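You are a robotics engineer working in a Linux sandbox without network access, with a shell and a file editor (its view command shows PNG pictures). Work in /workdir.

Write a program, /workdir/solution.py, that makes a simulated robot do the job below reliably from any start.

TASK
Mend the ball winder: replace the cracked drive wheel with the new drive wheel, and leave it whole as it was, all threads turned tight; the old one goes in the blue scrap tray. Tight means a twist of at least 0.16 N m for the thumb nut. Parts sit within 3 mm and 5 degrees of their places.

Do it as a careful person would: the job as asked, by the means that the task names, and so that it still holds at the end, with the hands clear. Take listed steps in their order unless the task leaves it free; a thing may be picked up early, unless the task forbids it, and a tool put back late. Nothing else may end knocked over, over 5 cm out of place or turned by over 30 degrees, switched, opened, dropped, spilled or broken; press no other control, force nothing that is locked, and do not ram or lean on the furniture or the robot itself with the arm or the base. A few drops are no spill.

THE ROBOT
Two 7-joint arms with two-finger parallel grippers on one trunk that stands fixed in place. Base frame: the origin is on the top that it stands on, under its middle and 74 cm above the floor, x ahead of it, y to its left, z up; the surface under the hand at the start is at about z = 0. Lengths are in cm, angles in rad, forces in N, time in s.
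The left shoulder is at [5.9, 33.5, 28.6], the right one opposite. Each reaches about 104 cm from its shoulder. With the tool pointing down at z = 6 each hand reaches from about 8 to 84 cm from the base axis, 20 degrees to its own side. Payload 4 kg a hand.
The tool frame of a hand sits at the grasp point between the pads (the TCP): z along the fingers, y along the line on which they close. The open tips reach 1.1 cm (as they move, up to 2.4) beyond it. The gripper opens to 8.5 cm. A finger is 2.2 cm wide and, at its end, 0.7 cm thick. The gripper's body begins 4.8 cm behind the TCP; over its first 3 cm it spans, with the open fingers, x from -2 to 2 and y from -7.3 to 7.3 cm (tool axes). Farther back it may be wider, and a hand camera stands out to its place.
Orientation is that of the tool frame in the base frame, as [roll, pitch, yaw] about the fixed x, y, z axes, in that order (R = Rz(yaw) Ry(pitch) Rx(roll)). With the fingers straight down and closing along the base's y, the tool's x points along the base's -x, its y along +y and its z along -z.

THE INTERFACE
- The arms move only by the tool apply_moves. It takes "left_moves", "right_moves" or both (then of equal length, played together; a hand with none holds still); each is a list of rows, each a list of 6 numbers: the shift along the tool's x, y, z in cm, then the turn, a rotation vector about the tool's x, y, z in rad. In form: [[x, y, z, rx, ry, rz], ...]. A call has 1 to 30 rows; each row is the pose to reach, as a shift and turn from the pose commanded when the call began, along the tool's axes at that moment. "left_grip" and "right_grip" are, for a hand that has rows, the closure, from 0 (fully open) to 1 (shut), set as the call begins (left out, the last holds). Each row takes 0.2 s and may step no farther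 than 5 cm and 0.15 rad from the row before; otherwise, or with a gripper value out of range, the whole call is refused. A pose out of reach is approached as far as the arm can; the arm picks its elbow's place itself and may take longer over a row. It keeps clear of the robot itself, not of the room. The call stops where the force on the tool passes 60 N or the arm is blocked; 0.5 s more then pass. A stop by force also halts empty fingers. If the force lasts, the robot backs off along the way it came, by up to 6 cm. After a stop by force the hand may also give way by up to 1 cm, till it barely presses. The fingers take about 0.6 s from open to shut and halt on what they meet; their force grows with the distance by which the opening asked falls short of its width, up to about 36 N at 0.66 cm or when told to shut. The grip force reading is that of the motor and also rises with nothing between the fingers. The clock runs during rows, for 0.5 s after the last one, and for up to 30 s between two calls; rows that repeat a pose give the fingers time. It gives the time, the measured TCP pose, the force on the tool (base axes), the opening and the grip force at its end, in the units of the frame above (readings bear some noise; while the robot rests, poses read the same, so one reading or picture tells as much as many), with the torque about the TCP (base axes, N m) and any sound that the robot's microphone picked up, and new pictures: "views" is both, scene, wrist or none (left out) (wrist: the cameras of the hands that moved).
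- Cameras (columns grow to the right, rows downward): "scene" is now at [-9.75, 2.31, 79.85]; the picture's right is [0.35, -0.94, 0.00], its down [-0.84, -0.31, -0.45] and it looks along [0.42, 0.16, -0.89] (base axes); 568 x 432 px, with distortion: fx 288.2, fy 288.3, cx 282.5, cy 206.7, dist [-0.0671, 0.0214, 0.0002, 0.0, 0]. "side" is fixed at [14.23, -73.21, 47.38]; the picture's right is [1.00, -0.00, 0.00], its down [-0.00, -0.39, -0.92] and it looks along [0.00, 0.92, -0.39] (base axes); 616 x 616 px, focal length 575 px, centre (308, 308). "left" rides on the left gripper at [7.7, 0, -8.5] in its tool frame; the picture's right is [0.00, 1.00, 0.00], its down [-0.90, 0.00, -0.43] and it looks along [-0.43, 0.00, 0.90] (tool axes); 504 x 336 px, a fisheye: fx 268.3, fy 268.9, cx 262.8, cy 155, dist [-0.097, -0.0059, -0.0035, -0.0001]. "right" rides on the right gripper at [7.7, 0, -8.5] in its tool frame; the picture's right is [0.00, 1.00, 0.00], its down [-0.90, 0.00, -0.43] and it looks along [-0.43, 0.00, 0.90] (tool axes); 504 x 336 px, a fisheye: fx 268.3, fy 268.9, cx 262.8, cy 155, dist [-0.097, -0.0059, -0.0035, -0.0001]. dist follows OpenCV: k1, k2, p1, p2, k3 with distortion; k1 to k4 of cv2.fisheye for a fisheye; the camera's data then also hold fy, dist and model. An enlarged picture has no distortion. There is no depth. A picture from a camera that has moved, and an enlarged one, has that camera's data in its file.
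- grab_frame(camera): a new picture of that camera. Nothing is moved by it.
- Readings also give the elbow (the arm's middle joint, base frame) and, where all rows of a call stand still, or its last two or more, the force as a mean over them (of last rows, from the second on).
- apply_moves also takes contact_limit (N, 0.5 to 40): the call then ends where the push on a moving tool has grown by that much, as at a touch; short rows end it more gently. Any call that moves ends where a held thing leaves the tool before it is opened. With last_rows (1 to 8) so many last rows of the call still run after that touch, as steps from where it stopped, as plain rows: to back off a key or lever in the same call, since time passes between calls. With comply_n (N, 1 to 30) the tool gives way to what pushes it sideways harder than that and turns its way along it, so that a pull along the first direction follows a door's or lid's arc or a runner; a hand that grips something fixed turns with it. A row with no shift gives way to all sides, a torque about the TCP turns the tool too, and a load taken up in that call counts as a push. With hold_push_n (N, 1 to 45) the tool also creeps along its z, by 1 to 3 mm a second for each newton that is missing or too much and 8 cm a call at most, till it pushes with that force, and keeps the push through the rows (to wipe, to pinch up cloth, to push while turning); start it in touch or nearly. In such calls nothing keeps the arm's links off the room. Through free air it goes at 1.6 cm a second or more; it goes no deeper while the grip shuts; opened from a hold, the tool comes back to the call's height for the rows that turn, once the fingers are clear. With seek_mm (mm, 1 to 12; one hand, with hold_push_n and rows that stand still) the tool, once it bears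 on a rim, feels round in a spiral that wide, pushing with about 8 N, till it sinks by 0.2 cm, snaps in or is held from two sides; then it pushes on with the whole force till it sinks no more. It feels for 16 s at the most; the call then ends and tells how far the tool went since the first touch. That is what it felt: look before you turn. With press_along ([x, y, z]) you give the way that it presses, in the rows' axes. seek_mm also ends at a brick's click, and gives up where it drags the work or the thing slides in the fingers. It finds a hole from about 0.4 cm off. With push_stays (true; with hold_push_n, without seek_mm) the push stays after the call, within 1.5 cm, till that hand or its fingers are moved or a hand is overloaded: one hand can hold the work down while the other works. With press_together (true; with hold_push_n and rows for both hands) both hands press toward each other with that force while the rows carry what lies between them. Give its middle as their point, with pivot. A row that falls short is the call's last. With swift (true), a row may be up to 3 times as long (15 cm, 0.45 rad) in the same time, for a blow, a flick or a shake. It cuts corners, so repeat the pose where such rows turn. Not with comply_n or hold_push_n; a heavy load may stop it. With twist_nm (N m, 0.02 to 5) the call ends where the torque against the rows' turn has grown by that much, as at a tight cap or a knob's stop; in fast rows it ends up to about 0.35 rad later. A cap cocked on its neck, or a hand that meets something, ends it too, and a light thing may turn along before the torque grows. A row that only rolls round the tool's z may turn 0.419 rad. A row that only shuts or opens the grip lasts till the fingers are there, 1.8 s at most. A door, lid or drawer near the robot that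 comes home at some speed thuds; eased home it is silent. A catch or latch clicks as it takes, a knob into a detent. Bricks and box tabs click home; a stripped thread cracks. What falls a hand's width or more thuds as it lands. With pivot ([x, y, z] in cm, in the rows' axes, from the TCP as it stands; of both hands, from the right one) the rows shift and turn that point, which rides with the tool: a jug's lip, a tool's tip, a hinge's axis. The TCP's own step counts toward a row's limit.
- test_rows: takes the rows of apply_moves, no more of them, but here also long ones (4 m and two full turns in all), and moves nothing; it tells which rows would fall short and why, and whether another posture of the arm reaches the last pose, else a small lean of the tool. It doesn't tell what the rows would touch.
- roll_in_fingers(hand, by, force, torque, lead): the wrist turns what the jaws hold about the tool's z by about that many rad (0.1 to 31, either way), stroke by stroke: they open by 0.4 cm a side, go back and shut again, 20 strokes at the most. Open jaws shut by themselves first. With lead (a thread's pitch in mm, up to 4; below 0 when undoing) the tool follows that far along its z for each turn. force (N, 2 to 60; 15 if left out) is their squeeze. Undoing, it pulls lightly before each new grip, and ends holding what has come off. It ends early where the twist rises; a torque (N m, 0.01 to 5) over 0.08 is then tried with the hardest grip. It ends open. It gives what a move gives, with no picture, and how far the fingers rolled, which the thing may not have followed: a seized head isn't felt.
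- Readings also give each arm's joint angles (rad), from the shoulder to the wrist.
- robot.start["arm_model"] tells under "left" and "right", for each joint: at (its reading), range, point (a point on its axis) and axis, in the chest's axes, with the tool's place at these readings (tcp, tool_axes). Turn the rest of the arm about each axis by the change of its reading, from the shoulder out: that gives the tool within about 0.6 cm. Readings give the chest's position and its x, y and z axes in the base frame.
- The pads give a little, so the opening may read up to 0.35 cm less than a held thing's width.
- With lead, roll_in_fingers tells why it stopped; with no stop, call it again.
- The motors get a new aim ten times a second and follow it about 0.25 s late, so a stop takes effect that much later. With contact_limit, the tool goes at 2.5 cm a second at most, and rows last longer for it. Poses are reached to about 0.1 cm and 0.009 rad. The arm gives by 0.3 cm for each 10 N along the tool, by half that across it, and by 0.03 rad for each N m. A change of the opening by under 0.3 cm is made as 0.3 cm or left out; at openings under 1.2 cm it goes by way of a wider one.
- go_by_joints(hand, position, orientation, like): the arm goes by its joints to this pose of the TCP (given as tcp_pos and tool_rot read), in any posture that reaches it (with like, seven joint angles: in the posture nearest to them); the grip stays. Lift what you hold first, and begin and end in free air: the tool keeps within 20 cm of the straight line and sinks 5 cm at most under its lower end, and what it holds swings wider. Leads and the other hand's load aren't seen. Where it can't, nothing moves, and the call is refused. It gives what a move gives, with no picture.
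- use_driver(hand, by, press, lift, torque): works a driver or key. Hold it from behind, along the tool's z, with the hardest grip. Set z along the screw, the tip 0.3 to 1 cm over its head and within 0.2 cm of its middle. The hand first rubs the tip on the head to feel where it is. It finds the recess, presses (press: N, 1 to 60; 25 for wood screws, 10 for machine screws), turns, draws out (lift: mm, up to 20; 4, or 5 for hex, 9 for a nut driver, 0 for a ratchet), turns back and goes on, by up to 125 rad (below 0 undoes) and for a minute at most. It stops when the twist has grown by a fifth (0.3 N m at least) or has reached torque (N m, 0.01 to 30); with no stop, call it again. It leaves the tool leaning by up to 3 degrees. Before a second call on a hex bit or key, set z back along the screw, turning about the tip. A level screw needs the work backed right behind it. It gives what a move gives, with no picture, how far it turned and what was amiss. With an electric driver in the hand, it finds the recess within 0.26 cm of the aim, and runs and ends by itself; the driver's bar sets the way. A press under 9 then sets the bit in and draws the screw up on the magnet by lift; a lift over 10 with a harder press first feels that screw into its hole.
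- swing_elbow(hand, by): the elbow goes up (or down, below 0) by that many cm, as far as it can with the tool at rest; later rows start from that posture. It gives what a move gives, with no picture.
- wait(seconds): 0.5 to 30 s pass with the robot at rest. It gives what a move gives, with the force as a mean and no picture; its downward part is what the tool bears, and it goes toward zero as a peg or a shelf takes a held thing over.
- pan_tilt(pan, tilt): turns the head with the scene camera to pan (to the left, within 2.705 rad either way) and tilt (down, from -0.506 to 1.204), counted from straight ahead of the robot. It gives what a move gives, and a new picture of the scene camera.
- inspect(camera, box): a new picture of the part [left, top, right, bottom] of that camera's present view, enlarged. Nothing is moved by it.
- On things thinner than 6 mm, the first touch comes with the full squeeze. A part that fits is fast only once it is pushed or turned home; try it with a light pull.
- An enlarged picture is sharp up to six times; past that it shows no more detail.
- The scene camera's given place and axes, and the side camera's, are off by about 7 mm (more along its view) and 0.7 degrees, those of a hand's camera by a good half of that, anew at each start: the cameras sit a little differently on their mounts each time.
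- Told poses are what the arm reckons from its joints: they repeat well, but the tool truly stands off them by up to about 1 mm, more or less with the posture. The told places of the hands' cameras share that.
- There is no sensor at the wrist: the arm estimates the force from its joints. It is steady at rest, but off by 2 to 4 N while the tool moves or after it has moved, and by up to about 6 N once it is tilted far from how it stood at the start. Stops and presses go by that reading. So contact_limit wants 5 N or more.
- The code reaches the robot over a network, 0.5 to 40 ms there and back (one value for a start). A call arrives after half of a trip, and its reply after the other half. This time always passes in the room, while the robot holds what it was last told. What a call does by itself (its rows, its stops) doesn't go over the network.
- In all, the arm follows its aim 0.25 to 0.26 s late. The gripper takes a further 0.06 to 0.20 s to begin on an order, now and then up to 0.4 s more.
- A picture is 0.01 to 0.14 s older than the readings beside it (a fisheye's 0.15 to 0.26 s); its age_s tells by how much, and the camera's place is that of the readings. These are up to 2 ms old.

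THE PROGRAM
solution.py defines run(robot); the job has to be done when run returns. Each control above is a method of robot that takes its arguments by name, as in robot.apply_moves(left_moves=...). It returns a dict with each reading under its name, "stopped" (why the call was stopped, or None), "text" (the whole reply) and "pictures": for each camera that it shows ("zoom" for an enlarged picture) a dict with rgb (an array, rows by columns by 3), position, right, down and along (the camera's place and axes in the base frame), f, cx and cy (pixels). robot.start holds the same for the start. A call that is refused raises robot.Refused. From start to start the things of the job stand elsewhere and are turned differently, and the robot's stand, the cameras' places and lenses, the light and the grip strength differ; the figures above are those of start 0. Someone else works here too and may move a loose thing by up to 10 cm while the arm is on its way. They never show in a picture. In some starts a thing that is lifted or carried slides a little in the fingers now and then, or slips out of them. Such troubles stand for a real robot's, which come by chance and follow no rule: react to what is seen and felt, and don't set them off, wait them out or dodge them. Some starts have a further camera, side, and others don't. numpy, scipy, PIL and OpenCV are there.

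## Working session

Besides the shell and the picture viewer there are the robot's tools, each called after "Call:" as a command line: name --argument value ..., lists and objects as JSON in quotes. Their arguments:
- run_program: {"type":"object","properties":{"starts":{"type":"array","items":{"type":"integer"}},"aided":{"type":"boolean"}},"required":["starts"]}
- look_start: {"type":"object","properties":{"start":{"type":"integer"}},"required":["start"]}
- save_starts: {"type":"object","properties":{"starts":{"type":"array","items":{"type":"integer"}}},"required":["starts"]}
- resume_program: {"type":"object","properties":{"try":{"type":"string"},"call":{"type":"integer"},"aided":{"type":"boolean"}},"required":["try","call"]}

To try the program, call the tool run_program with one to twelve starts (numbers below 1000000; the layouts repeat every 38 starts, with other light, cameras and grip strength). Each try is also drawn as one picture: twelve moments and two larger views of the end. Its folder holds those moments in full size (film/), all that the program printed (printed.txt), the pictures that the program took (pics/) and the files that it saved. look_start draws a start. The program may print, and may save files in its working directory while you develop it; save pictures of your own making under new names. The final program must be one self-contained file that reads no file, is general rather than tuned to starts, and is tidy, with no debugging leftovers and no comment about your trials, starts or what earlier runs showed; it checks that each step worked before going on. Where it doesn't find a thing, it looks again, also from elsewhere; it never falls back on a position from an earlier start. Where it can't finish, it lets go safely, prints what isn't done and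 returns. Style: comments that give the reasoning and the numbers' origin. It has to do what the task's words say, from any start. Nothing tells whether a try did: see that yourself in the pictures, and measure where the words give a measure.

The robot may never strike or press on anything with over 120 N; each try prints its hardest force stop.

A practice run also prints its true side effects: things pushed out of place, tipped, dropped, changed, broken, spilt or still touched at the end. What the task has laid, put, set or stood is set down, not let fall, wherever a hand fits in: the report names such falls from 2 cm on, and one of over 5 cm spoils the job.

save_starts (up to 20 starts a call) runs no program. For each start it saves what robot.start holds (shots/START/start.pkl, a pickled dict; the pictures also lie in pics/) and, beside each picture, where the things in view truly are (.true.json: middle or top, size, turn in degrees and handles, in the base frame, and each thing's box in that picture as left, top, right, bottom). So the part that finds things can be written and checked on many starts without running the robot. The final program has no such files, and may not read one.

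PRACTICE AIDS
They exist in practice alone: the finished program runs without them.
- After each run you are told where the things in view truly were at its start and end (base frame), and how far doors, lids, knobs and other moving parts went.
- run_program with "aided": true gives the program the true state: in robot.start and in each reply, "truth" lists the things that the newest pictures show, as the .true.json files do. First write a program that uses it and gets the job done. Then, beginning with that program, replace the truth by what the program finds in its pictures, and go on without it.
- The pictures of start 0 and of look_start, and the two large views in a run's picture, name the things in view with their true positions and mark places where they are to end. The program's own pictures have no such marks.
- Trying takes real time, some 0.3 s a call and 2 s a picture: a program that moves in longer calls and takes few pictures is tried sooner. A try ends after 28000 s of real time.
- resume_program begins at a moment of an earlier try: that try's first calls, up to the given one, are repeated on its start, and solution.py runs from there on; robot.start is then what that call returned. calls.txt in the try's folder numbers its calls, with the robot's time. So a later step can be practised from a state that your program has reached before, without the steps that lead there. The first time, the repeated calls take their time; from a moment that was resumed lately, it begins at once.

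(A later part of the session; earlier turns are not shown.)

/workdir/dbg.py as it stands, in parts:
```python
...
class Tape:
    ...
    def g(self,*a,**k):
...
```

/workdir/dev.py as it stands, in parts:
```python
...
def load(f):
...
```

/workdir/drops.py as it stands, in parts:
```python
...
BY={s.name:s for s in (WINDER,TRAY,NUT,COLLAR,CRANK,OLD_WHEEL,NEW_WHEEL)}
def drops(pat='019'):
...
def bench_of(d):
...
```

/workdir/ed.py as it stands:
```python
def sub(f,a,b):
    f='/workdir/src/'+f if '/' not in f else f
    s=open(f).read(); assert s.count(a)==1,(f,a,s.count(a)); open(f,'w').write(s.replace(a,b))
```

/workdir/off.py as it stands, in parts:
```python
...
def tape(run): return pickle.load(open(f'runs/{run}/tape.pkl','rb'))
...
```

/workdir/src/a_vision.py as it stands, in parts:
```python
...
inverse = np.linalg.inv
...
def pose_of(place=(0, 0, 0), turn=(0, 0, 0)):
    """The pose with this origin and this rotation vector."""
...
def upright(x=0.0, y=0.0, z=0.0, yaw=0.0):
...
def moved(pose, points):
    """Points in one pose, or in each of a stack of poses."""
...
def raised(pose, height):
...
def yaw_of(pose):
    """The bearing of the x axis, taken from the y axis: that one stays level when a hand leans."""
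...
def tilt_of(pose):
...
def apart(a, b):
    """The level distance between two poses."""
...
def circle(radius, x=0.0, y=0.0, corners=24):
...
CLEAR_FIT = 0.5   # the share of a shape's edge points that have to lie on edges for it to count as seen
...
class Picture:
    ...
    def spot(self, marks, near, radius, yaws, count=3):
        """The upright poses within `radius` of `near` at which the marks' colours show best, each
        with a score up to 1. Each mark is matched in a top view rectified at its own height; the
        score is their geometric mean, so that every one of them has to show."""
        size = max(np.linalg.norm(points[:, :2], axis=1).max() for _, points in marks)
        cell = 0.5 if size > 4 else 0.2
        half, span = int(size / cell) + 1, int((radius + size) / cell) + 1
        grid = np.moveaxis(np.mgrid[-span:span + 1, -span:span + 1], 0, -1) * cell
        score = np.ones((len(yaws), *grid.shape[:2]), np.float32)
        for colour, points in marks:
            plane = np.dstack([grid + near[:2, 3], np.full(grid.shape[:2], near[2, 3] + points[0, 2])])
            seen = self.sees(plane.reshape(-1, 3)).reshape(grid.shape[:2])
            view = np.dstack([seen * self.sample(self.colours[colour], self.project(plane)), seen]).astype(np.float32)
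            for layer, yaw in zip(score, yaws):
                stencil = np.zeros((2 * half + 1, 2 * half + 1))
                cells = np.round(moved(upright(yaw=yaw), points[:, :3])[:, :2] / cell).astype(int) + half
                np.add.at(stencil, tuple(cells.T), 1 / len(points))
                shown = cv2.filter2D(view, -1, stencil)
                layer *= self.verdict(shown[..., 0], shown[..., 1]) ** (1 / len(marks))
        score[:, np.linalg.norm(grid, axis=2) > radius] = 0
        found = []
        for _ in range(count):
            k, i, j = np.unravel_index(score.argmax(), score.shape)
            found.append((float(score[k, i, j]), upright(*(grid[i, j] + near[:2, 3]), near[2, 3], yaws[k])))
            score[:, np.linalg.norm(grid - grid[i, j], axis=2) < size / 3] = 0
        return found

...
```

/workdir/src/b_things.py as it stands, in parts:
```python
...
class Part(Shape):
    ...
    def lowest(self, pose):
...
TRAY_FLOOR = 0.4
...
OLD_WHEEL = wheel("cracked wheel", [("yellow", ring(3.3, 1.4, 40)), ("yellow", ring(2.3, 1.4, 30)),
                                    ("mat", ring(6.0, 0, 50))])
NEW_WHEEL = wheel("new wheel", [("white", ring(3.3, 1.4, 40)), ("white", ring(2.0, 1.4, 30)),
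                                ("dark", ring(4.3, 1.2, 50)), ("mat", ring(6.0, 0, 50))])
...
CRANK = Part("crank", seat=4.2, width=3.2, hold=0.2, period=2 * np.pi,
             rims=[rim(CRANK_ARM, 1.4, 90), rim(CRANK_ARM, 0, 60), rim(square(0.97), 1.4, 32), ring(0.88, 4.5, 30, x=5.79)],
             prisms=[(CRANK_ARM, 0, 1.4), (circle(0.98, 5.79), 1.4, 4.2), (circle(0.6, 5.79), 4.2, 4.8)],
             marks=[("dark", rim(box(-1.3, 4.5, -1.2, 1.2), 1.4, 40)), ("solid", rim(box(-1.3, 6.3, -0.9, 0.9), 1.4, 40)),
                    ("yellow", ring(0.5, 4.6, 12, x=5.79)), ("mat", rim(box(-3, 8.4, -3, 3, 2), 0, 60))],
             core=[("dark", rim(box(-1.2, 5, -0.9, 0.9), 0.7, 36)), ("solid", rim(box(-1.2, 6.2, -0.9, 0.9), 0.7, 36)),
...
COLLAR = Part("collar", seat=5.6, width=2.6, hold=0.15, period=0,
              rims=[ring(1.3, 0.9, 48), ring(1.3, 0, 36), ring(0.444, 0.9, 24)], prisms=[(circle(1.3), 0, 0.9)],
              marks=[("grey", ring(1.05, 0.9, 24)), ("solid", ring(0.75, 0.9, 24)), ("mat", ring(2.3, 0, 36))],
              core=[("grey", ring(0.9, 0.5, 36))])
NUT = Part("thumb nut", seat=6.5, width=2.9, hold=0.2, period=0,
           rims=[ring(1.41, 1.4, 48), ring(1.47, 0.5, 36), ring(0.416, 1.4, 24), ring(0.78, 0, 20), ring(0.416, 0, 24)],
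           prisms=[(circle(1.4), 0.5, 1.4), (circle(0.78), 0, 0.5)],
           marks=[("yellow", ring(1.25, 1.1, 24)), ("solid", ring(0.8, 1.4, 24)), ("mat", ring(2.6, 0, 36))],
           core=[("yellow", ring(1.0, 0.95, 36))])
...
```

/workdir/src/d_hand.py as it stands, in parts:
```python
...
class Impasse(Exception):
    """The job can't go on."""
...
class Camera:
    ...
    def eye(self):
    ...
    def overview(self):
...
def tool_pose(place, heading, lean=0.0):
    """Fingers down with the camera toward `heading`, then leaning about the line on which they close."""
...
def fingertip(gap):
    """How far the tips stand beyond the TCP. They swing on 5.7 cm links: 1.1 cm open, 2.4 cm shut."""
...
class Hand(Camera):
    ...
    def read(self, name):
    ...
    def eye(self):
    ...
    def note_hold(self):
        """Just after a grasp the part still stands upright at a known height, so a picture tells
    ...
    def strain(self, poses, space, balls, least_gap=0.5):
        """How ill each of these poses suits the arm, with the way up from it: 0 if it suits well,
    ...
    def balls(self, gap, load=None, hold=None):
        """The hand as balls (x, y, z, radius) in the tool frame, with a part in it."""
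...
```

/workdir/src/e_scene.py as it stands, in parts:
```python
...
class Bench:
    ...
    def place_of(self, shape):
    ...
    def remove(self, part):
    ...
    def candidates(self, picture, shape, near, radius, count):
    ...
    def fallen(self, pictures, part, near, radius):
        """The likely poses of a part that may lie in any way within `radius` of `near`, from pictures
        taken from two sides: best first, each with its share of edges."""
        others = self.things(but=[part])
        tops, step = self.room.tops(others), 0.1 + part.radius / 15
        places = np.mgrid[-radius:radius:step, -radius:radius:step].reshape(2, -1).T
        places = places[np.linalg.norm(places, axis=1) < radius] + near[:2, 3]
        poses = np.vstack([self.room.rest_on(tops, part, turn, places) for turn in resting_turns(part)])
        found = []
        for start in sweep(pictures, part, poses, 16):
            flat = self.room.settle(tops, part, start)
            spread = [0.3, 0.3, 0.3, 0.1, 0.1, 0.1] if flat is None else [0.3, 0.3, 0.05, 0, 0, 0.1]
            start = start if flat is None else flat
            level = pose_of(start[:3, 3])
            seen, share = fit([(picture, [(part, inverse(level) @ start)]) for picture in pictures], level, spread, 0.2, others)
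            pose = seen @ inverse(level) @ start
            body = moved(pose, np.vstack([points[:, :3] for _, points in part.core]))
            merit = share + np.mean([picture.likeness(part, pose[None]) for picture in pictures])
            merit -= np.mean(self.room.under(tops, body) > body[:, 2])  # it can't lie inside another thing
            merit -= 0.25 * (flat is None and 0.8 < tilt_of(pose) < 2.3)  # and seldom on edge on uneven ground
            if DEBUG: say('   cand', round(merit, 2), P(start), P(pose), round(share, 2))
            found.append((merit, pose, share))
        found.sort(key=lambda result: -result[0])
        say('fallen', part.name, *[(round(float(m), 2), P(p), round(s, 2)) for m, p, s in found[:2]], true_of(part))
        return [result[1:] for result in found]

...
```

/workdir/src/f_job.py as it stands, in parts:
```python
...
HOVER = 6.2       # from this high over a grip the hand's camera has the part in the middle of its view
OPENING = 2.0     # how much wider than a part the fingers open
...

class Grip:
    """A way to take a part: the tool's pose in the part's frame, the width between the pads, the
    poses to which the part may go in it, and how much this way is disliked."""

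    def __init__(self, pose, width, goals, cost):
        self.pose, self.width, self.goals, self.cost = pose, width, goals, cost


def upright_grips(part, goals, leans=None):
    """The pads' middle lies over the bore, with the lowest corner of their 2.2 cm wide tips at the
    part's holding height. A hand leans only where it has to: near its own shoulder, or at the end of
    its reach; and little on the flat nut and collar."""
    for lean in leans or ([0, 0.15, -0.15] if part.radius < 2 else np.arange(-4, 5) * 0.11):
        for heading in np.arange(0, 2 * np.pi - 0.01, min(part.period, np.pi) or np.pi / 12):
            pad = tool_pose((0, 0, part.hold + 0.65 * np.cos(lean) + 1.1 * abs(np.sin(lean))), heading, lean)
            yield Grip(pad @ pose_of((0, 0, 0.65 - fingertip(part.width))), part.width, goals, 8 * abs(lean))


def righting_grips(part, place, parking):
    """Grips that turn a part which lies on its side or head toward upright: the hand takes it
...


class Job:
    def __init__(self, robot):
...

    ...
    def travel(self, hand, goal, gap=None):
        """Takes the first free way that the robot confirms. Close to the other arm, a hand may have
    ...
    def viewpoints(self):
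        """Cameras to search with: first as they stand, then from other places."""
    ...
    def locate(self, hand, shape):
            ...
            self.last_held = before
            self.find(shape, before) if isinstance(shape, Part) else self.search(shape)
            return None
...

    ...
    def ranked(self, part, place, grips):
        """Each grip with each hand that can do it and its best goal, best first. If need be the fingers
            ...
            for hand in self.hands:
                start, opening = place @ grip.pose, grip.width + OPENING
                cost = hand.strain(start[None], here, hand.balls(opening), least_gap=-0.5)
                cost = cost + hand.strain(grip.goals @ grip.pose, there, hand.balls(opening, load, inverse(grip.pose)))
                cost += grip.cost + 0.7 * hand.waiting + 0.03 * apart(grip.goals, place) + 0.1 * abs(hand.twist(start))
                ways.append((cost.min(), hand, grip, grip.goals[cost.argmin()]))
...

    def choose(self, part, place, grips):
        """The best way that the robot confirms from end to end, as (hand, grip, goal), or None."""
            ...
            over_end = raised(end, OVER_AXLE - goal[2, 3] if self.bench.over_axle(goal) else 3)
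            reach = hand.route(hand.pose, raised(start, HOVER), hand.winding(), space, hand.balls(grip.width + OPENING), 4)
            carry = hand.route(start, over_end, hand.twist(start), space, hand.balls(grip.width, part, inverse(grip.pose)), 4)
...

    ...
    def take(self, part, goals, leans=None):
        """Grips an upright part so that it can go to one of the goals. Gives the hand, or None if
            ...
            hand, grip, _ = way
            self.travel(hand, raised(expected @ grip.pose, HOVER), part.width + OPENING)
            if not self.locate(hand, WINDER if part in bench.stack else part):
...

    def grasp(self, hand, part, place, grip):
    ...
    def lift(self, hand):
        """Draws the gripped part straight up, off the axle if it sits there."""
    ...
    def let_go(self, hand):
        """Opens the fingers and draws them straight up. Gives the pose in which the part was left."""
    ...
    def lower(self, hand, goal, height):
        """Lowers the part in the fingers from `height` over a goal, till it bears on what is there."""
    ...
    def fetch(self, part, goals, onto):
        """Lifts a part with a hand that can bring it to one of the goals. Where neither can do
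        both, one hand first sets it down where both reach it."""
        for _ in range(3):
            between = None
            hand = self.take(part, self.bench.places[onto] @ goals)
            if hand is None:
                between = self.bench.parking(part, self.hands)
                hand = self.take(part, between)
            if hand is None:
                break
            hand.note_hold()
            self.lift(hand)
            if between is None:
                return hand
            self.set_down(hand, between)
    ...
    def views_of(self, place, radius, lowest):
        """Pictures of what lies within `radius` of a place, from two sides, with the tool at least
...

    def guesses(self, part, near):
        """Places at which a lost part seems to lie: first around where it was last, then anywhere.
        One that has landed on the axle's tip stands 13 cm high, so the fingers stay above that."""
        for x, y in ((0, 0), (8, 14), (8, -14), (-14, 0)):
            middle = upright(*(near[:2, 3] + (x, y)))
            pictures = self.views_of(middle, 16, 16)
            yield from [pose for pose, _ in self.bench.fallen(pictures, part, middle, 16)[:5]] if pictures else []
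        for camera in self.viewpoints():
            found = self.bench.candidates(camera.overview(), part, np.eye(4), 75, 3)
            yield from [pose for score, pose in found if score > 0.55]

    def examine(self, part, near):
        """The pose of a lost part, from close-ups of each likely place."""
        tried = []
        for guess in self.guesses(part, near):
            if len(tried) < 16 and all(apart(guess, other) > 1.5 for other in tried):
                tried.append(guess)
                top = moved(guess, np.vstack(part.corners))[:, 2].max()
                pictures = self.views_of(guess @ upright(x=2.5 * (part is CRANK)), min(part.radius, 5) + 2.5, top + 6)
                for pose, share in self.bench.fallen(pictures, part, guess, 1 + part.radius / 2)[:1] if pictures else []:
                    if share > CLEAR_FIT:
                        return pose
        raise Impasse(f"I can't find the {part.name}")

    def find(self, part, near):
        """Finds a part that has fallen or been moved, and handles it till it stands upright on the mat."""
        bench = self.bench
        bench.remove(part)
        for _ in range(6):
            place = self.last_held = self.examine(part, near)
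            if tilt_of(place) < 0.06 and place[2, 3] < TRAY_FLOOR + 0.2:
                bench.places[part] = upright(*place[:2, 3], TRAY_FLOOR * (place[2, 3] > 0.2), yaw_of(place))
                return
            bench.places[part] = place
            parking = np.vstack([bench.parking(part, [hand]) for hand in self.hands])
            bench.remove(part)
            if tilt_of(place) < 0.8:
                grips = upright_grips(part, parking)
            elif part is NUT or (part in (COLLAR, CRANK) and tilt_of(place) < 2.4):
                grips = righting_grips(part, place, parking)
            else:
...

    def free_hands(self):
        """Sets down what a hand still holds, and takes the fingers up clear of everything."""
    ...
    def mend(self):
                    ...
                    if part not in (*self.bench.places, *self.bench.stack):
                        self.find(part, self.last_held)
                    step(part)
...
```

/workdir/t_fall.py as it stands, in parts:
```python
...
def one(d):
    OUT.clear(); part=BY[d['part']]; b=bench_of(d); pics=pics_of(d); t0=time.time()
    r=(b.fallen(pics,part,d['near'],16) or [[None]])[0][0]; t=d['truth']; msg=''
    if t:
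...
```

View /workdir/v/a.png

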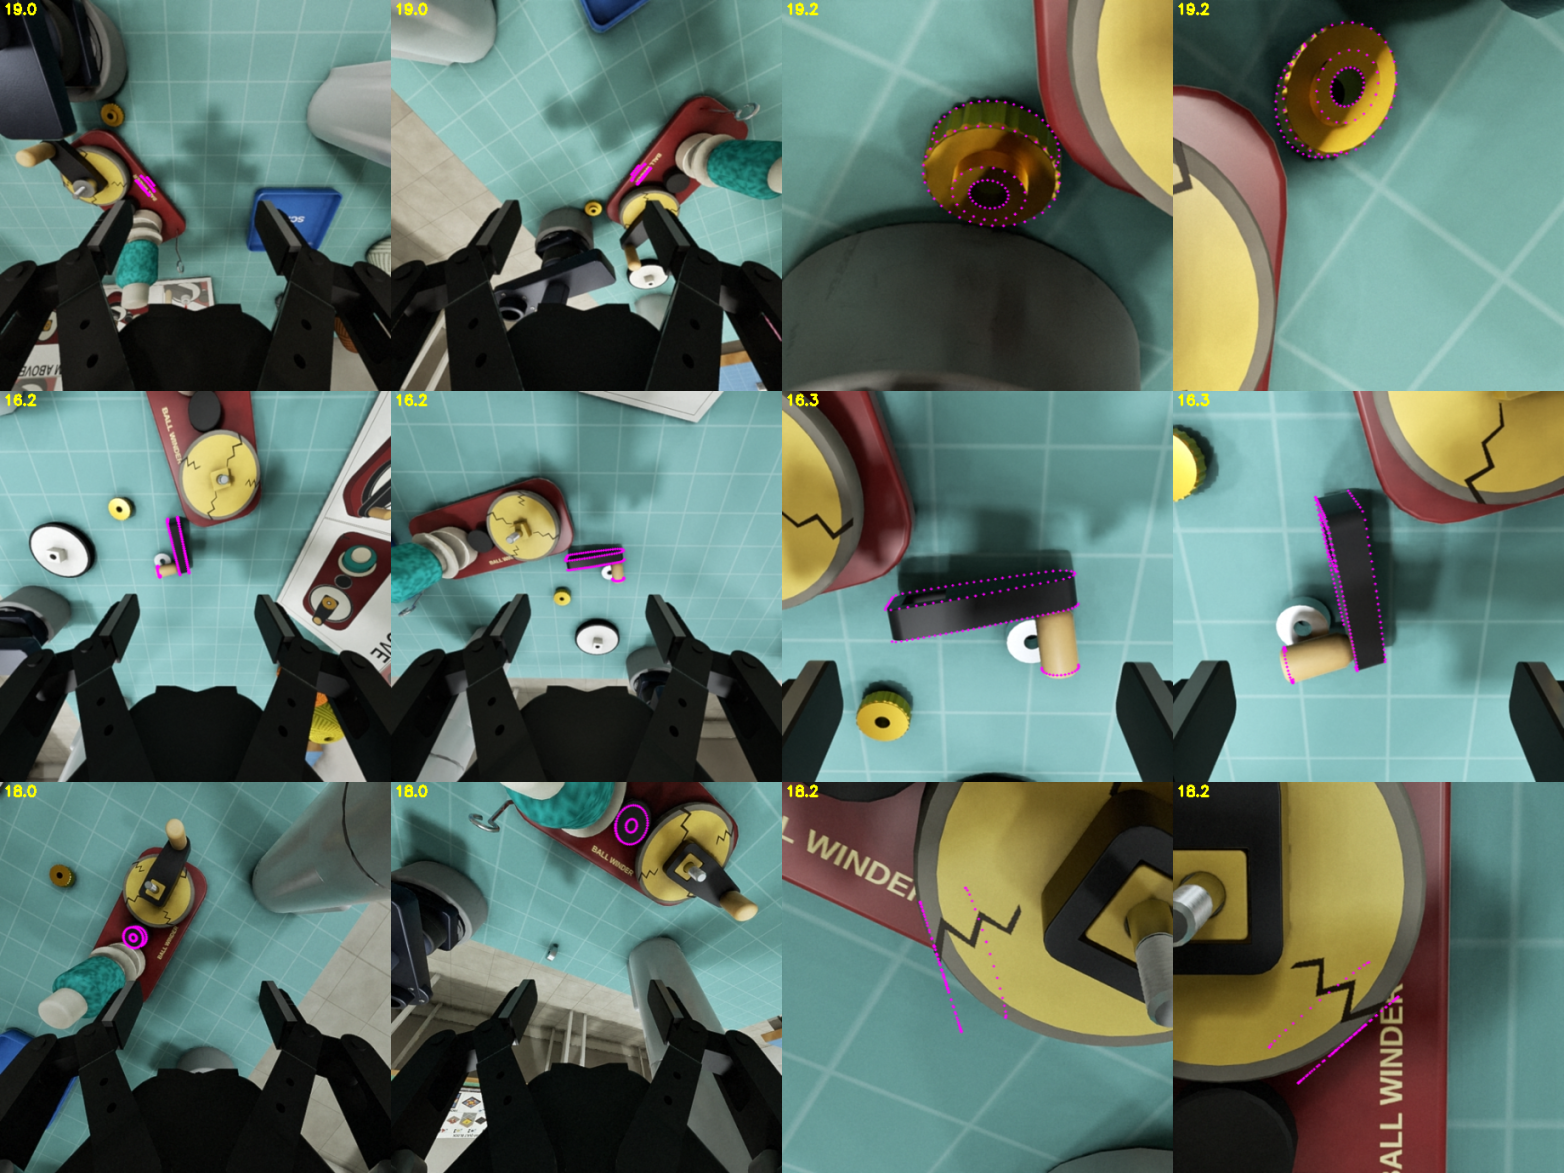

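```bash
cd /workdir && python3 - <<'EOF'
import pickle
T=pickle.load(open('runs/020_start40/tape.pkl','rb'))
for i in range(312,342):
    n,k,r,_=T[i]
    print(i,n,r.get('time'),r.get('left_tcp_pos'),r.get('right_tcp_pos'),r.get('left_force'),(r.get('stopped') or '')[:40],[(t['name'],t.get('centre')) for t in r.get('truth') or [] if 'cracked' in t['name']],[l for l in r['text'].split('\n') if 'sound' in l or 'heard' in l])
EOF
cat runs/020_start40/printed.txt | tail -20
```

```text
312 apply_moves 409.2 [25.79, -8.43, 5.64] [24.7, -58.96, 37.6] [0.4, 0.6, -2.2]  [] []
313 apply_moves 411.5 [25.79, -8.48, 4.08] [24.7, -58.96, 37.61] [-0.2, -0.1, 1.1]  [] []
314 apply_moves 412.4 [25.8, -8.38, 3.97] [24.7, -58.96, 37.61] [-0.1, 0.5, 0.0]  [] []
315 apply_moves 414.0 [25.81, -8.4, 10.44] [24.7, -58.96, 37.6] [-0.3, -0.8, -0.1]  [] []
316 wait 415.0 [25.81, -8.39, 10.43] [24.7, -58.96, 37.61] [-0.2, -0.7, -0.1]  [] []
317 test_rows None None None None  [] []
318 apply_moves 416.6 [25.99, -8.69, 16.03] [24.7, -58.96, 37.61] [0.0, -0.1, -0.4]  [] []
319 wait 417.6 [25.99, -8.68, 16.02] [24.7, -58.96, 37.6] [0.0, -0.2, -0.5]  [] []
320 inspect None None None None  [] []
321 test_rows None None None None  [] []
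322 apply_moves 421.6 [26.02, -8.62, 15.98] [24.7, -58.96, 37.6] [-0.4, -0.8, -0.4]  [] []
323 wait 422.6 [25.99, -8.64, 15.97] [24.7, -58.96, 37.61] [-0.3, -0.8, -0.5]  [] []
324 inspect None None None None  [] []
325 test_rows None None None None  [] []
326 apply_moves 425.8 [26.06, -8.58, 8.75] [24.7, -58.96, 37.61] [0.3, 0.3, -1.0]  [] []
327 wait 426.8 [26.02, -8.58, 8.78] [24.7, -58.96, 37.6] [-0.5, -0.2, -0.6]  [] []
328 inspect None None None None  [] []
329 test_rows None None None None  [] []
330 apply_moves 430.7 [26.02, -8.59, 8.71] [24.7, -58.96, 37.61] [0.3, 0.4, -1.1]  [] []
331 wait 431.7 [26.01, -8.57, 8.72] [24.7, -58.96, 37.6] [0.2, 0.4, -1.2]  [] []
332 inspect None None None None  [] []
333 test_rows None None None None  [] []
334 apply_moves 434.1 [33.95, 5.43, 16.06] [24.7, -58.96, 37.6] [0.8, 0.1, -1.0]  [] []
335 wait 435.1 [33.96, 5.39, 16.06] [24.7, -58.97, 37.61] [0.9, 0.0, -0.9]  [] []
336 inspect None None None None  [] []
337 test_rows None None None None  [] []
338 apply_moves 439.7 [34.0, 5.4, 16.0] [24.7, -58.97, 37.61] [-0.9, -0.2, -0.8]  [] []
339 wait 440.7 [34.02, 5.38, 16.0] [24.7, -58.97, 37.6] [-0.7, -0.4, -0.7]  [] []
340 inspect None None None None  [] []
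341 test_rows None None None None  [] []
Trouble: dropped collar
Trouble: the collar has slipped out of the fingers
Trouble: the fingers have missed the collar
Trouble: the cracked wheel has slipped out of the fingers
Trouble: dropped crank
Trouble: dropped collar
DONE
calls 674 sim 861.3 real 1255
```

```bash
cd /workdir && python3 - <<'EOF'
from ed import sub
s=open('src/f_job.py').read()
a=s.index('class Grip:'); b=s.index('def upright_grips')
s=s[:a]+'''class Grip:
    """A way to take a part: the tool's pose in the part's frame, the width between the pads, the
    poses to which the part may go in it, and how much this way is disliked."""

    def __init__(self, pose, width, goals, cost, spare=OPENING):
        self.pose, self.width, self.goals, self.cost, self.opening = pose, width, goals, cost, width + spare


'''+s[b:]
a=s.index('def righting_grips'); b=s.index('class Job:')
s=s[:a]+'''def stray_grips(part, place, parking):
    """Grips on a small part that lies in any way. They turn it toward upright: the hand takes it
    leaning one way and leaves it leaning the other, by up to the 0.77 rad that its camera allows.
    That stands a nut from its head on its rim, and a part left past its balance topples upright.
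    Where there is no room for that, the part is only moved to where there is."""
    across, flat = {NUT: (((0, 0, 0.85), NUT.width), ((0, 0, 0.7), 1.4)),  # each a point, and the width there
                    COLLAR: (((0, 0, 0.45), COLLAR.width), ((0, 0, 0.45), 0.9)),
                    CRANK: (((5.79, 0, 3.1), 1.96), ((2.4, 0, 0.7), 1.4))}[part]
    tilt, axis = tilt_of(place), np.arctan2(place[1, 2], place[0, 2])
    moves = [(0, 0, 9), (0.3, 0, 10), (0.55, 0, 11)]  # each a lean, the part's turn and a cost
    if 0.8 < tilt < 2.4:
        options = [(across, axis, way) for way in [(0.55, 1.2, 0), (0.3, 1.0, 1), (0, 0.77, 3)]]
        options += [(flat if i % 2 else across, axis + i * np.pi / 2, way) for i in range(4) for way in moves]
    else:
        options = [(across, i * np.pi / 12, way) for i in range(24) for way in [(0.73, 1.5, 0)] * int(tilt > 2.4) + moves]
    for (pivot, width), bearing, (lean, turn, cost) in options:
        frame = upright(*moved(place, pivot), bearing)
        height = frame[2, 3] - part.lowest(place) - 0.15  # over the pads' lowest corner
        depth = np.clip((height - 1.1 * np.sin(lean)) / np.cos(lean), 0.2, 0.5)
        shift = np.clip(1.1 - (height - depth * np.cos(lean)) / np.sin(lean), 0, 0.9) if lean else 0
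        left = pose_of(turn=(0, -turn, 0)) @ inverse(frame) @ place
        corners = moved(pose_of(turn=(0, lean - turn, 0)), [(side - shift, 0, -depth) for side in (1.1, -1.1)])
        goals = parking @ raised(left, -min(part.lowest(left), corners[:, 2].min() - 0.2))
        for heading in (0, np.pi):
            tool = frame @ pose_of(turn=(0, lean, 0)) @ tool_pose((-shift, 0, fingertip(width) - depth), heading)
            yield Grip(inverse(place) @ tool, width, goals, cost, spare=1.2)


'''+s[b:]
a=s.index('    def guesses('); b=s.index('    def free_hands')
s=s[:a]+'''    def guesses(self, part, near):
        """Places at which a lost part seems to lie: first around where it was last, then as far as
        it may roll, then anywhere. One that has landed on the axle's tip stands 13 cm high, so the
        fingers stay above that."""
        for i, offset in enumerate([(0, 0), *circle(22, corners=6)]):
            middle = upright(*(near[:2, 3] + offset))
            found = self.bench.fallen(self.views_of(middle, 16, 16), part, middle, 16)
            yield from [pose for _, _, pose in found[:2 if i else 5]]
        for camera in self.viewpoints():
            found = self.bench.candidates(camera.overview(), part, np.eye(4), 75, 3)
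            yield from [pose for score, pose in found if score > 0.55]

    def examine(self, part, near):
        """The pose of a lost part, from close-ups of each likely place. The part itself has a merit
        of about 2, less if it leans on something; look-alikes such as the wheel's tyre reach 1.55.
        So a weaker fit is taken only where nothing better turns up."""
        tried, found = [], []
        for guess in self.guesses(part, near):
            if len(tried) < 24 and all(apart(guess, other) > 1.5 for other in tried):
                tried.append(guess)
                top = moved(guess, np.vstack(part.corners))[:, 2].max()
                pictures = self.views_of(guess @ upright(x=2.5 * (part is CRANK)), min(part.radius, 5) + 2.5, top + 6)
                for merit, share, pose in self.bench.fallen(pictures, part, guess, 1 + part.radius / 2)[:1]:
                    if merit > 1.7 and share > 0.6:
                        return pose
                    found += [(merit + share, pose)] * (share > CLEAR_FIT)
        if not found:
            raise Impasse(f"I can't find the {part.name}")
        return max(found, key=lambda result: result[0])[1]

    def shift(self, part, place):
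        """Takes a part that lies badly, and leaves it on a free place of the mat, as upright as it can."""
        bench = self.bench
        bench.places[part] = self.last_held = place
        parking = np.vstack([bench.parking(part, [hand]) for hand in self.hands])
        bench.remove(part)
        grips = list(upright_grips(part, parking)) if tilt_of(place) < 0.8 else []
        grips += [] if part in (OLD_WHEEL, NEW_WHEEL) else stray_grips(part, place, parking)
        way = self.choose(part, place, grips)
        if way is None:
            raise Impasse(f"the {part.name} lies where I can't grip it")
        hand, grip, goal = way
        self.travel(hand, raised(place @ grip.pose, HOVER), grip.opening)
        self.grasp(hand, part, place, grip)
        self.lift(hand)
        self.travel(hand, raised(goal, 3) @ inverse(hand.hold))
        self.lower(hand, goal, 1.5)
        self.let_go(hand)

    def find(self, part):
        """Finds a part that has fallen or been moved, and handles it till it stands upright on the mat."""
        self.bench.remove(part)
        for _ in range(7):
            place = self.examine(part, self.last_held)
            if tilt_of(place) < 0.06 and place[2, 3] < TRAY_FLOOR + 0.2:
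                self.bench.places[part] = upright(*place[:2, 3], TRAY_FLOOR * (place[2, 3] > 0.2), yaw_of(place))
                return
            self.shift(part, place)
        raise Impasse(f"the {part.name} doesn't stay upright")

'''+s[b:]
open('src/f_job.py','w').write(s)
sub('f_job.py','self.find(shape, before) if','self.find(shape) if')
sub('f_job.py','self.find(part, self.last_held)','self.find(part)')
sub('f_job.py','''                start, opening = place @ grip.pose, grip.width + OPENING
                cost = hand.strain(start[None], here, hand.balls(opening), least_gap=-0.5)
                cost = cost + hand.strain(grip.goals @ grip.pose, there, hand.balls(opening, load, inverse(grip.pose)))
''','''                start = place @ grip.pose
                cost = hand.strain(start[None], here, hand.balls(grip.opening), least_gap=-0.5)
                cost = cost + hand.strain(grip.goals @ grip.pose, there, hand.balls(grip.opening, load, inverse(grip.pose)))
''')
sub('f_job.py','space, hand.balls(grip.width + OPENING), 4)','space, hand.balls(grip.opening), 4)')
sub('f_job.py','HOVER), part.width + OPENING)','HOVER), grip.opening)')
sub('f_job.py','''        """Lifts a part with a hand that can bring it to one of the goals. Where neither can do
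        both, one hand first sets it down where both reach it."""
        for _ in range(3):
            between = None
            hand = self.take(part, self.bench.places[onto] @ goals)
            if hand is None:
                between = self.bench.parking(part, self.hands)
                hand = self.take(part, between)
            if hand is None:
                break
            hand.note_hold()
''','''        """Lifts a part with a hand that can bring it to one of the goals. Where neither can do
        both, one hand first sets it down where both reach it; or, failing that, anywhere else."""
        for _ in range(4):
            between = None
            hand = self.take(part, self.bench.places[onto] @ goals)
            if hand is None:
                between = self.bench.parking(part, self.hands)
                hand = self.take(part, between)
            if hand is None:
                self.shift(part, self.bench.place_of(part))
                self.find(part)
                continue
            hand.note_hold()
''')
sub('e_scene.py','''taken from two sides: best first, each with its share of edges."""
''','''taken from two sides: best first, each as (merit, share of its edges, pose)."""
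        if not pictures:
            return []
''')
sub('e_scene.py','''  # it can't lie inside another thing
''',''' + max(-0.15 - part.lowest(pose), 0)  # inside a thing
''')
sub('e_scene.py','# and seldom on edge on uneven ground','# seldom on edge on uneven ground')
sub('e_scene.py','found.append((merit, pose, share))','found.append((merit, share, pose))')
sub('e_scene.py','for m, p, s in found[:2]]','for m, s, p in found[:2]]')
sub('e_scene.py','return [result[1:] for result in found]','return found')
EOF
sed -i 's/\[\[None\]\])\[0\]\[0\]/[[None]])[0][-1]/' t_fall.py
sed -i "s/r=(b.fallen(pics,part,d\['near'\],16)/r=(b.fallen(pics,part,d['near'],d.get('radius',16))/" t_fall.py
cat > t_rank.py <<'EOF'
exec(open('/workdir/drops.py').read())
def P(p): return '(%.1f %.1f %.1f | %.0f tilt %.0f)'%(*p[:3,3],np.degrees(np.arctan2(p[1,0],p[0,0])),np.degrees(tilt_of(p)))
class R: start=None
import time
for d in drops(sys.argv[1]):
    if len(sys.argv)>2 and d['id'] not in sys.argv[2:]: continue
    if not d['result'] or (d.get('radius',16)>10 and sys.argv[1]!='019'): continue
    run=f"{sys.argv[1]}_start{d['id'].split('.')[0]}"; T=tape(run)
    r=dict(T[0][2]); r['pictures']={k:dict(v,rgb=cv2.imdecode(v['rgb'],1)) for k,v in r['pictures'].items()}; R.start=r
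    j=Job(R); j.bench=b=bench_of(d); b.room.height[:]=0; b.room.height[b.room.cells[...,0]<-6]=27; part=BY[d['part']]
    place=[x for x in d['result'][0] if np.ndim(x)==2][0]
    b.places[part]=place; parking=np.vstack([b.parking(part,[h]) for h in j.hands]); b.remove(part)
    t0=time.time()
    grips=list(upright_grips(part,parking)) if tilt_of(place)<0.8 else []
    grips+=[] if part in (OLD_WHEEL,NEW_WHEEL) else stray_grips(part,place,parking)
    W=j.ranked(part,place,grips)
    print(d['id'],part.name,P(place),len(grips),len(W),[(h.name,round(g.cost,1),g.width,round(np.pi-tilt_of(place@g.pose),2),round(np.degrees(tilt_of(goal)))) for h,g,goal in W[:3]],round(time.time()-t0,1))
EOF
python3 t_rank.py 020
```

```text
15.1 collar (22.3 -6.1 -0.0 | -4 tilt 0) 216 32 [('left', 1.2, 2.6, np.float64(0.15), 0), ('right', 1.2, 2.6, np.float64(0.15), 0), ('right', 1.2, 2.6, np.float64(0.15), 0)] 0.6
15.3 crank (29.0 -12.7 1.7 | -34 tilt 90) 30 47 [('left', 1, 1.96, np.float64(0.3), 33), ('left', 1, 1.96, np.float64(0.3), 33), ('left', 0, 1.96, np.float64(0.55), 21)] 0.2
15.5 crank (34.0 -13.5 -0.1 | 85 tilt 0) 162 272 [('left', np.float64(0.0), 3.2, np.float64(0.0), 0), ('right', np.float64(0.0), 3.2, np.float64(0.0), 0), ('right', np.float64(0.0), 3.2, np.float64(0.0), 0)] 0.5
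16.1 collar (23.5 10.0 0.0 | -10 tilt 0) 216 320 [('right', 0, 2.6, np.float64(0.0), 0), ('right', 0, 2.6, np.float64(0.0), 0), ('right', 0, 2.6, np.float64(0.0), 0)] 0.7
16.3 crank (26.5 15.2 1.8 | -82 tilt 75) 30 16 [('right', 9, 1.4, np.float64(0.0), 75), ('right', 9, 1.4, np.float64(0.0), 75), ('left', 10, 1.4, np.float64(0.3), 75)] 0.2
17.1 collar (23.7 1.3 0.1 | -4 tilt 0) 216 50 [('right', 0, 2.6, np.float64(0.0), 0), ('left', 0, 2.6, np.float64(0.0), 0), ('right', 1.2, 2.6, np.float64(0.15), 0)] 0.6
17.3 crank (36.4 -2.8 1.8 | -41 tilt 90) 30 42 [('left', 0, 1.96, np.float64(0.55), 21), ('left', 0, 1.96, np.float64(0.55), 21), ('right', 0, 1.96, np.float64(0.55), 21)] 0.2
17.5 crank (23.9 -4.2 0.0 | -71 tilt 0) 162 251 [('left', np.float64(0.0), 3.2, np.float64(0.0), 0), ('right', np.float64(0.0), 3.2, np.float64(0.0), 0), ('left', np.float64(0.9), 3.2, np.float64(0.11), 0)] 0.5
17.7 thumb nut (29.5 13.8 0.1 | -12 tilt 3) 216 38 [('left', 0, 2.9, np.float64(0.06), 0), ('left', 1.2, 2.9, np.float64(0.18), 0), ('right', 1.2, 2.9, np.float64(0.18), 0)] 0.7
18.1 collar (20.6 -15.0 7.0 | -16 tilt 11) 216 33 [('left', 0, 2.6, np.float64(0.19), 0), ('left', 0, 2.6, np.float64(0.19), 0), ('left', 1.2, 2.6, np.float64(0.33), 0)] 0.6
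18.2 collar (17.6 -20.2 5.4 | -134 tilt 77) 30 10 [('left', 3, 2.6, np.float64(0.0), 33), ('left', 3, 2.6, np.float64(0.0), 33), ('left', 9, 2.6, np.float64(0.0), 77)] 0.2
18.4 collar (20.7 -25.5 7.2 | 84 tilt 95) 30 3 [('left', 10, 0.9, np.float64(0.3), 95), ('left', 9, 0.9, np.float64(0.0), 95), ('left', 9, 0.9, np.float64(0.0), 95)] 0.2
19.1 thumb nut (16.4 6.1 2.9 | 30 tilt 90) 30 0 [] 0.2
19.2 thumb nut (6.8 2.2 1.3 | -9 tilt 178) 192 0 [] 0.6
40.1 collar (16.0 -18.6 4.2 | -3 tilt 0) 216 33 [('left', 1.2, 2.6, np.float64(0.15), 0), ('left', 0, 2.6, np.float64(0.0), 0), ('left', 1.2, 2.6, np.float64(0.15), 0)] 0.6
40.3 collar (18.6 -18.0 5.4 | -169 tilt 82) 30 17 [('left', 0, 2.6, np.float64(0.55), 13), ('right', 0, 2.6, np.float64(0.55), 13), ('left', 1, 2.6, np.float64(0.3), 25)] 0.2
40.5 collar (16.1 -15.7 1.2 | 177 tilt 90) 30 13 [('right', 0, 2.6, np.float64(0.55), 21), ('left', 0, 2.6, np.float64(0.55), 21), ('left', 1, 2.6, np.float64(0.3), 33)] 0.2
40.7 collar (10.2 -8.9 -0.1 | -6 tilt 0) 216 163 [('left', 0, 2.6, np.float64(0.0), 0), ('left', 0, 2.6, np.float64(0.0), 0), ('left', 0, 2.6, np.float64(0.0), 0)] 0.6
40.9 cracked wheel (18.3 -21.7 2.7 | 3 tilt 0) 36 19 [('left', np.float64(0.9), 1.8, np.float64(0.12), 0), ('left', np.float64(0.0), 1.8, np.float64(0.01), 0), ('left', np.float64(0.0), 1.8, np.float64(0.01), 0)] 0.2
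40.11 cracked wheel (31.0 -6.9 -0.4 | 4 tilt 14) 36 21 [('right', np.float64(2.6), 1.8, np.float64(0.29), 0), ('right', np.float64(3.5), 1.8, np.float64(0.37), 0), ('left', np.float64(3.5), 1.8, np.float64(0.37), 0)] 0.2
40.13 cracked wheel (34.0 -5.3 -0.1 | 3 tilt 0) 36 56 [('left', np.float64(0.0), 1.8, np.float64(0.0), 0), ('right', np.float64(0.0), 1.8, np.float64(0.0), 0), ('left', np.float64(0.9), 1.8, np.float64(0.11), 0)] 0.2
40.15 crank (4.0 -15.1 -0.1 | -132 tilt 0) 162 37 [('left', np.float64(0.0), 3.2, np.float64(0.0), 0), ('left', np.float64(0.9), 3.2, np.float64(0.11), 0), ('left', np.float64(0.0), 3.2, np.float64(0.0), 0)] 0.5
40.17 collar (18.8 -18.0 4.1 | -20 tilt 0) 216 86 [('left', 0, 2.6, np.float64(0.0), 0), ('left', 0, 2.6, np.float64(0.0), 0), ('left', 0, 2.6, np.float64(0.0), 0)] 0.6
40.19 collar (0.5 -14.5 -0.1 | 0 tilt 0) 216 27 [('left', 1.2, 2.6, np.float64(0.15), 0), ('left', 1.2, 2.6, np.float64(0.15), 0), ('left', 1.2, 2.6, np.float64(0.15), 0)] 0.5
43.1 thumb nut (27.1 13.0 -0.0 | 2 tilt 0) 216 325 [('right', 0, 2.9, np.float64(0.0), 0), ('right', 0, 2.9, np.float64(0.0), 0), ('right', 0, 2.9, np.float64(0.0), 0)] 0.6
43.3 collar (0.0 14.2 -0.0 | 0 tilt 0) 216 18 [('right', 1.2, 2.6, np.float64(0.15), 0), ('right', 1.2, 2.6, np.float64(0.15), 0), ('right', 1.2, 2.6, np.float64(0.15), 0)] 0.6
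43.5 crank (13.1 10.4 4.1 | 84 tilt 0) 162 135 [('right', np.float64(0.9), 3.2, np.float64(0.1), 0), ('right', np.float64(0.0), 3.2, np.float64(0.01), 0), ('right', np.float64(1.8), 3.2, np.float64(0.21), 0)] 0.5
43.7 crank (21.7 21.6 -0.0 | 0 tilt 0) 162 178 [('right', np.float64(0.0), 3.2, np.float64(0.0), 0), ('right', np.float64(0.0), 3.2, np.float64(0.0), 0), ('right', np.float64(0.9), 3.2, np.float64(0.11), 0)] 0.5
```

```bash
cd /workdir && python3 - <<'EOF'
from ed import sub
sub('f_job.py','''        options = [(across, axis, way) for way in [(0.55, 1.2, 0), (0.3, 1.0, 1), (0, 0.77, 3)]]
''','''        options = [(across, bearing, way) for way in [(0.55, 1.2, 0), (0.3, 1.0, 1), (0, 0.77, 3)]
                   for bearing in ([axis, axis + np.pi] if part is COLLAR else [axis])]  # its faces are alike
''')
EOF
time python3 t_fall.py 019 | cut -c1-60,150-260 | grep -E "BAD|MISS" ; sed -i "s/    if not d\['result'\] or.*/    if sys.argv[1]=='019': d['result']=[[pickle.load(open('\/tmp\/fallen.pkl','rb'))[d['id']]]]\n    elif not d['result'] or d['radius']>10: continue/" t_rank.py; sed -i 's/round(g.cost,1)/round(float(g.cost),1)/; s/round(np.pi-tilt_of(place@g.pose),2)/round(float(np.pi-tilt_of(place@g.pose)),2)/; s/W\[:3\]/W[:1]/' t_rank.py; python3 t_rank.py 019
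```

```text
48.0 fallen thumb nut (1.35, '(33.8 -19.8 5.6 | -46 tilt 11107 21 BAD 2.3
48.1 fallen collar (1.37, '(26.0 -17.1 3.8 | 5 tilt 13)', 0. BAD 2.4
50.1 fallen thumb nut (1.98, '(37.3 -41.2 -0.0 | -9 tilt 0)'.18 180 BAD 2.2
38.0 thumb nut (18.6 0.9 1.4 | -29 tilt 180) 192 173 [('left', 0.0, 2.9, 0.73, 94)] 0.6
38.1 collar (19.0 -7.6 -0.0 | -7 tilt 0) 216 320 [('left', 0.0, 2.6, 0.0, 0)] 0.7
38.2 crank (33.9 -1.2 -0.1 | -30 tilt 0) 162 279 [('left', 0.0, 3.2, 0.01, 0)] 0.6
38.3 cracked wheel (30.1 2.3 1.2 | 10 tilt 16) 36 72 [('left', 0.0, 1.8, 0.27, 0)] 0.2
38.4 new wheel (33.1 -6.1 0.8 | 8 tilt 10) 36 62 [('left', 0.0, 1.8, 0.17, 0)] 0.2
39.0 thumb nut (27.4 -6.3 0.0 | 2 tilt 0) 216 304 [('left', 0.0, 2.9, 0.0, 0)] 0.7
39.1 thumb nut (33.7 6.3 1.4 | -6 tilt 180) 192 112 [('left', 0.0, 2.9, 0.73, 94)] 0.5
39.2 collar (24.6 -5.4 0.1 | -20 tilt 0) 216 255 [('left', 0.0, 2.6, 0.0, 0)] 0.6
39.3 collar (18.1 -3.2 4.2 | -5 tilt 4) 216 160 [('left', 0.0, 2.6, 0.07, 0)] 0.7
41.0 thumb nut (17.9 0.4 0.0 | 8 tilt 0) 216 187 [('right', 0.0, 2.9, 0.0, 0)] 0.7
41.1 thumb nut (20.6 12.3 1.4 | 13 tilt 180) 192 21 [('right', 10.0, 2.9, 0.3, 180)] 0.6
41.2 collar (23.9 4.3 4.1 | -3 tilt 2) 216 137 [('right', 0.0, 2.6, 0.04, 0)] 0.7
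42.0 thumb nut (28.5 -9.5 1.4 | -1 tilt 180) 192 111 [('right', 0.0, 2.9, 0.73, 94)] 0.7
42.1 collar (25.6 -4.8 4.3 | 3 tilt 6) 216 173 [('left', 0.0, 2.6, 0.1, 0)] 0.7
46.0 thumb nut (25.8 -8.7 1.4 | 1 tilt 176) 192 37 [('right', 0.0, 2.9, 0.73, 91)] 0.7
46.1 collar (1.4 -17.8 -0.0 | 28 tilt 0) 216 52 [('left', 1.2, 2.6, 0.15, 0)] 0.7
46.2 collar (8.8 -14.0 -0.0 | -5 tilt 0) 216 115 [('left', 0.0, 2.6, 0.0, 0)] 0.7
46.3 crank (29.8 2.5 -0.0 | -21 tilt 0) 162 280 [('left', 0.0, 3.2, 0.0, 0)] 0.6
47.0 thumb nut (12.6 14.8 1.4 | -1 tilt 180) 192 99 [('left', 0.0, 2.9, 0.73, 94)] 0.7
47.1 collar (29.3 6.3 4.1 | 3 tilt 2) 216 118 [('left', 1.2, 2.6, 0.13, 0)] 0.7
48.0 thumb nut (33.8 -19.8 5.6 | -46 tilt 111) 30 0 [] 0.2
48.1 collar (26.0 -17.1 3.8 | 5 tilt 13) 216 1 [('right', 1.2, 2.6, 0.36, 0)] 0.7
48.2 crank (28.8 -4.5 1.7 | -67 tilt 90) 30 33 [('right', 0.0, 1.96, 0.55, 21)] 0.2
48.3 cracked wheel (3.3 -18.2 1.3 | -7 tilt 8) 36 16 [('left', 2.6, 1.8, 0.29, 0)] 0.2
48.4 new wheel (26.3 -29.4 0.8 | 7 tilt 12) 36 11 [('left', 3.5, 1.8, 0.31, 0)] 0.2
49.0 thumb nut (23.1 -7.2 4.2 | -6 tilt 7) 216 61 [('left', 1.2, 2.9, 0.25, 0)] 0.7
50.0 thumb nut (42.1 -42.6 0.0 | 9 tilt 0) 216 160 [('right', 0.0, 2.9, 0.0, 0)] 0.7
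50.1 thumb nut (37.3 -41.2 -0.0 | -9 tilt 0) 216 109 [('right', 0.0, 2.9, 0.0, 0)] 0.7
50.2 collar (39.1 -10.4 -0.0 | -10 tilt 0) 216 332 [('right', 0.0, 2.6, 0.0, 0)] 0.6
50.3 collar (34.4 -10.6 0.0 | 8 tilt 0) 216 188 [('right', 0.0, 2.6, 0.0, 0)] 0.6
50.4 crank (22.2 -39.0 1.9 | -56 tilt 90) 30 12 [('right', 1.0, 1.96, 0.3, 33)] 0.2
50.5 cracked wheel (36.7 -45.4 0.8 | -4 tilt 10) 36 32 [('right', 0.0, 1.8, 0.17, 0)] 0.2
50.6 new wheel (30.7 -45.2 1.4 | -16 tilt 15) 36 14 [('right', 1.8, 1.8, 0.15, 0)] 0.2
53.0 thumb nut (29.5 -13.1 1.4 | -2 tilt 180) 192 258 [('right', 0.0, 2.9, 0.73, 94)] 0.6
53.1 collar (23.4 -10.9 1.2 | -151 tilt 90) 36 42 [('left', 0.0, 2.6, 0.55, 159)] 0.2
53.2 crank (10.1 -10.9 1.7 | -128 tilt 95) 30 23 [('left', 0.0, 1.96, 0.55, 26)] 0.2
54.0 thumb nut (15.9 29.0 1.4 | -10 tilt 180) 192 28 [('right', 0.0, 2.9, 0.73, 94)] 0.7
54.1 collar (22.6 19.8 -0.0 | 22 tilt 0) 216 116 [('right', 0.0, 2.6, 0.0, 0)] 0.7
54.2 crank (19.4 13.8 0.0 | -66 tilt 0) 162 237 [('right', 0.0, 3.2, 0.0, 0)] 0.6
54.3 cracked wheel (32.2 14.9 1.4 | -22 tilt 17) 36 57 [('right', 0.0, 1.8, 0.3, 0)] 0.2
54.4 new wheel (26.1 18.7 1.6 | -15 tilt 17) 36 38 [('right', 0.0, 1.8, 0.3, 0)] 0.2
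55.0 thumb nut (19.9 21.2 -0.0 | -0 tilt 0) 216 145 [('right', 0.0, 2.9, 0.0, 0)] 0.6
real	0m52.644s
user	1m37.759s
sys	0m2.755s
```

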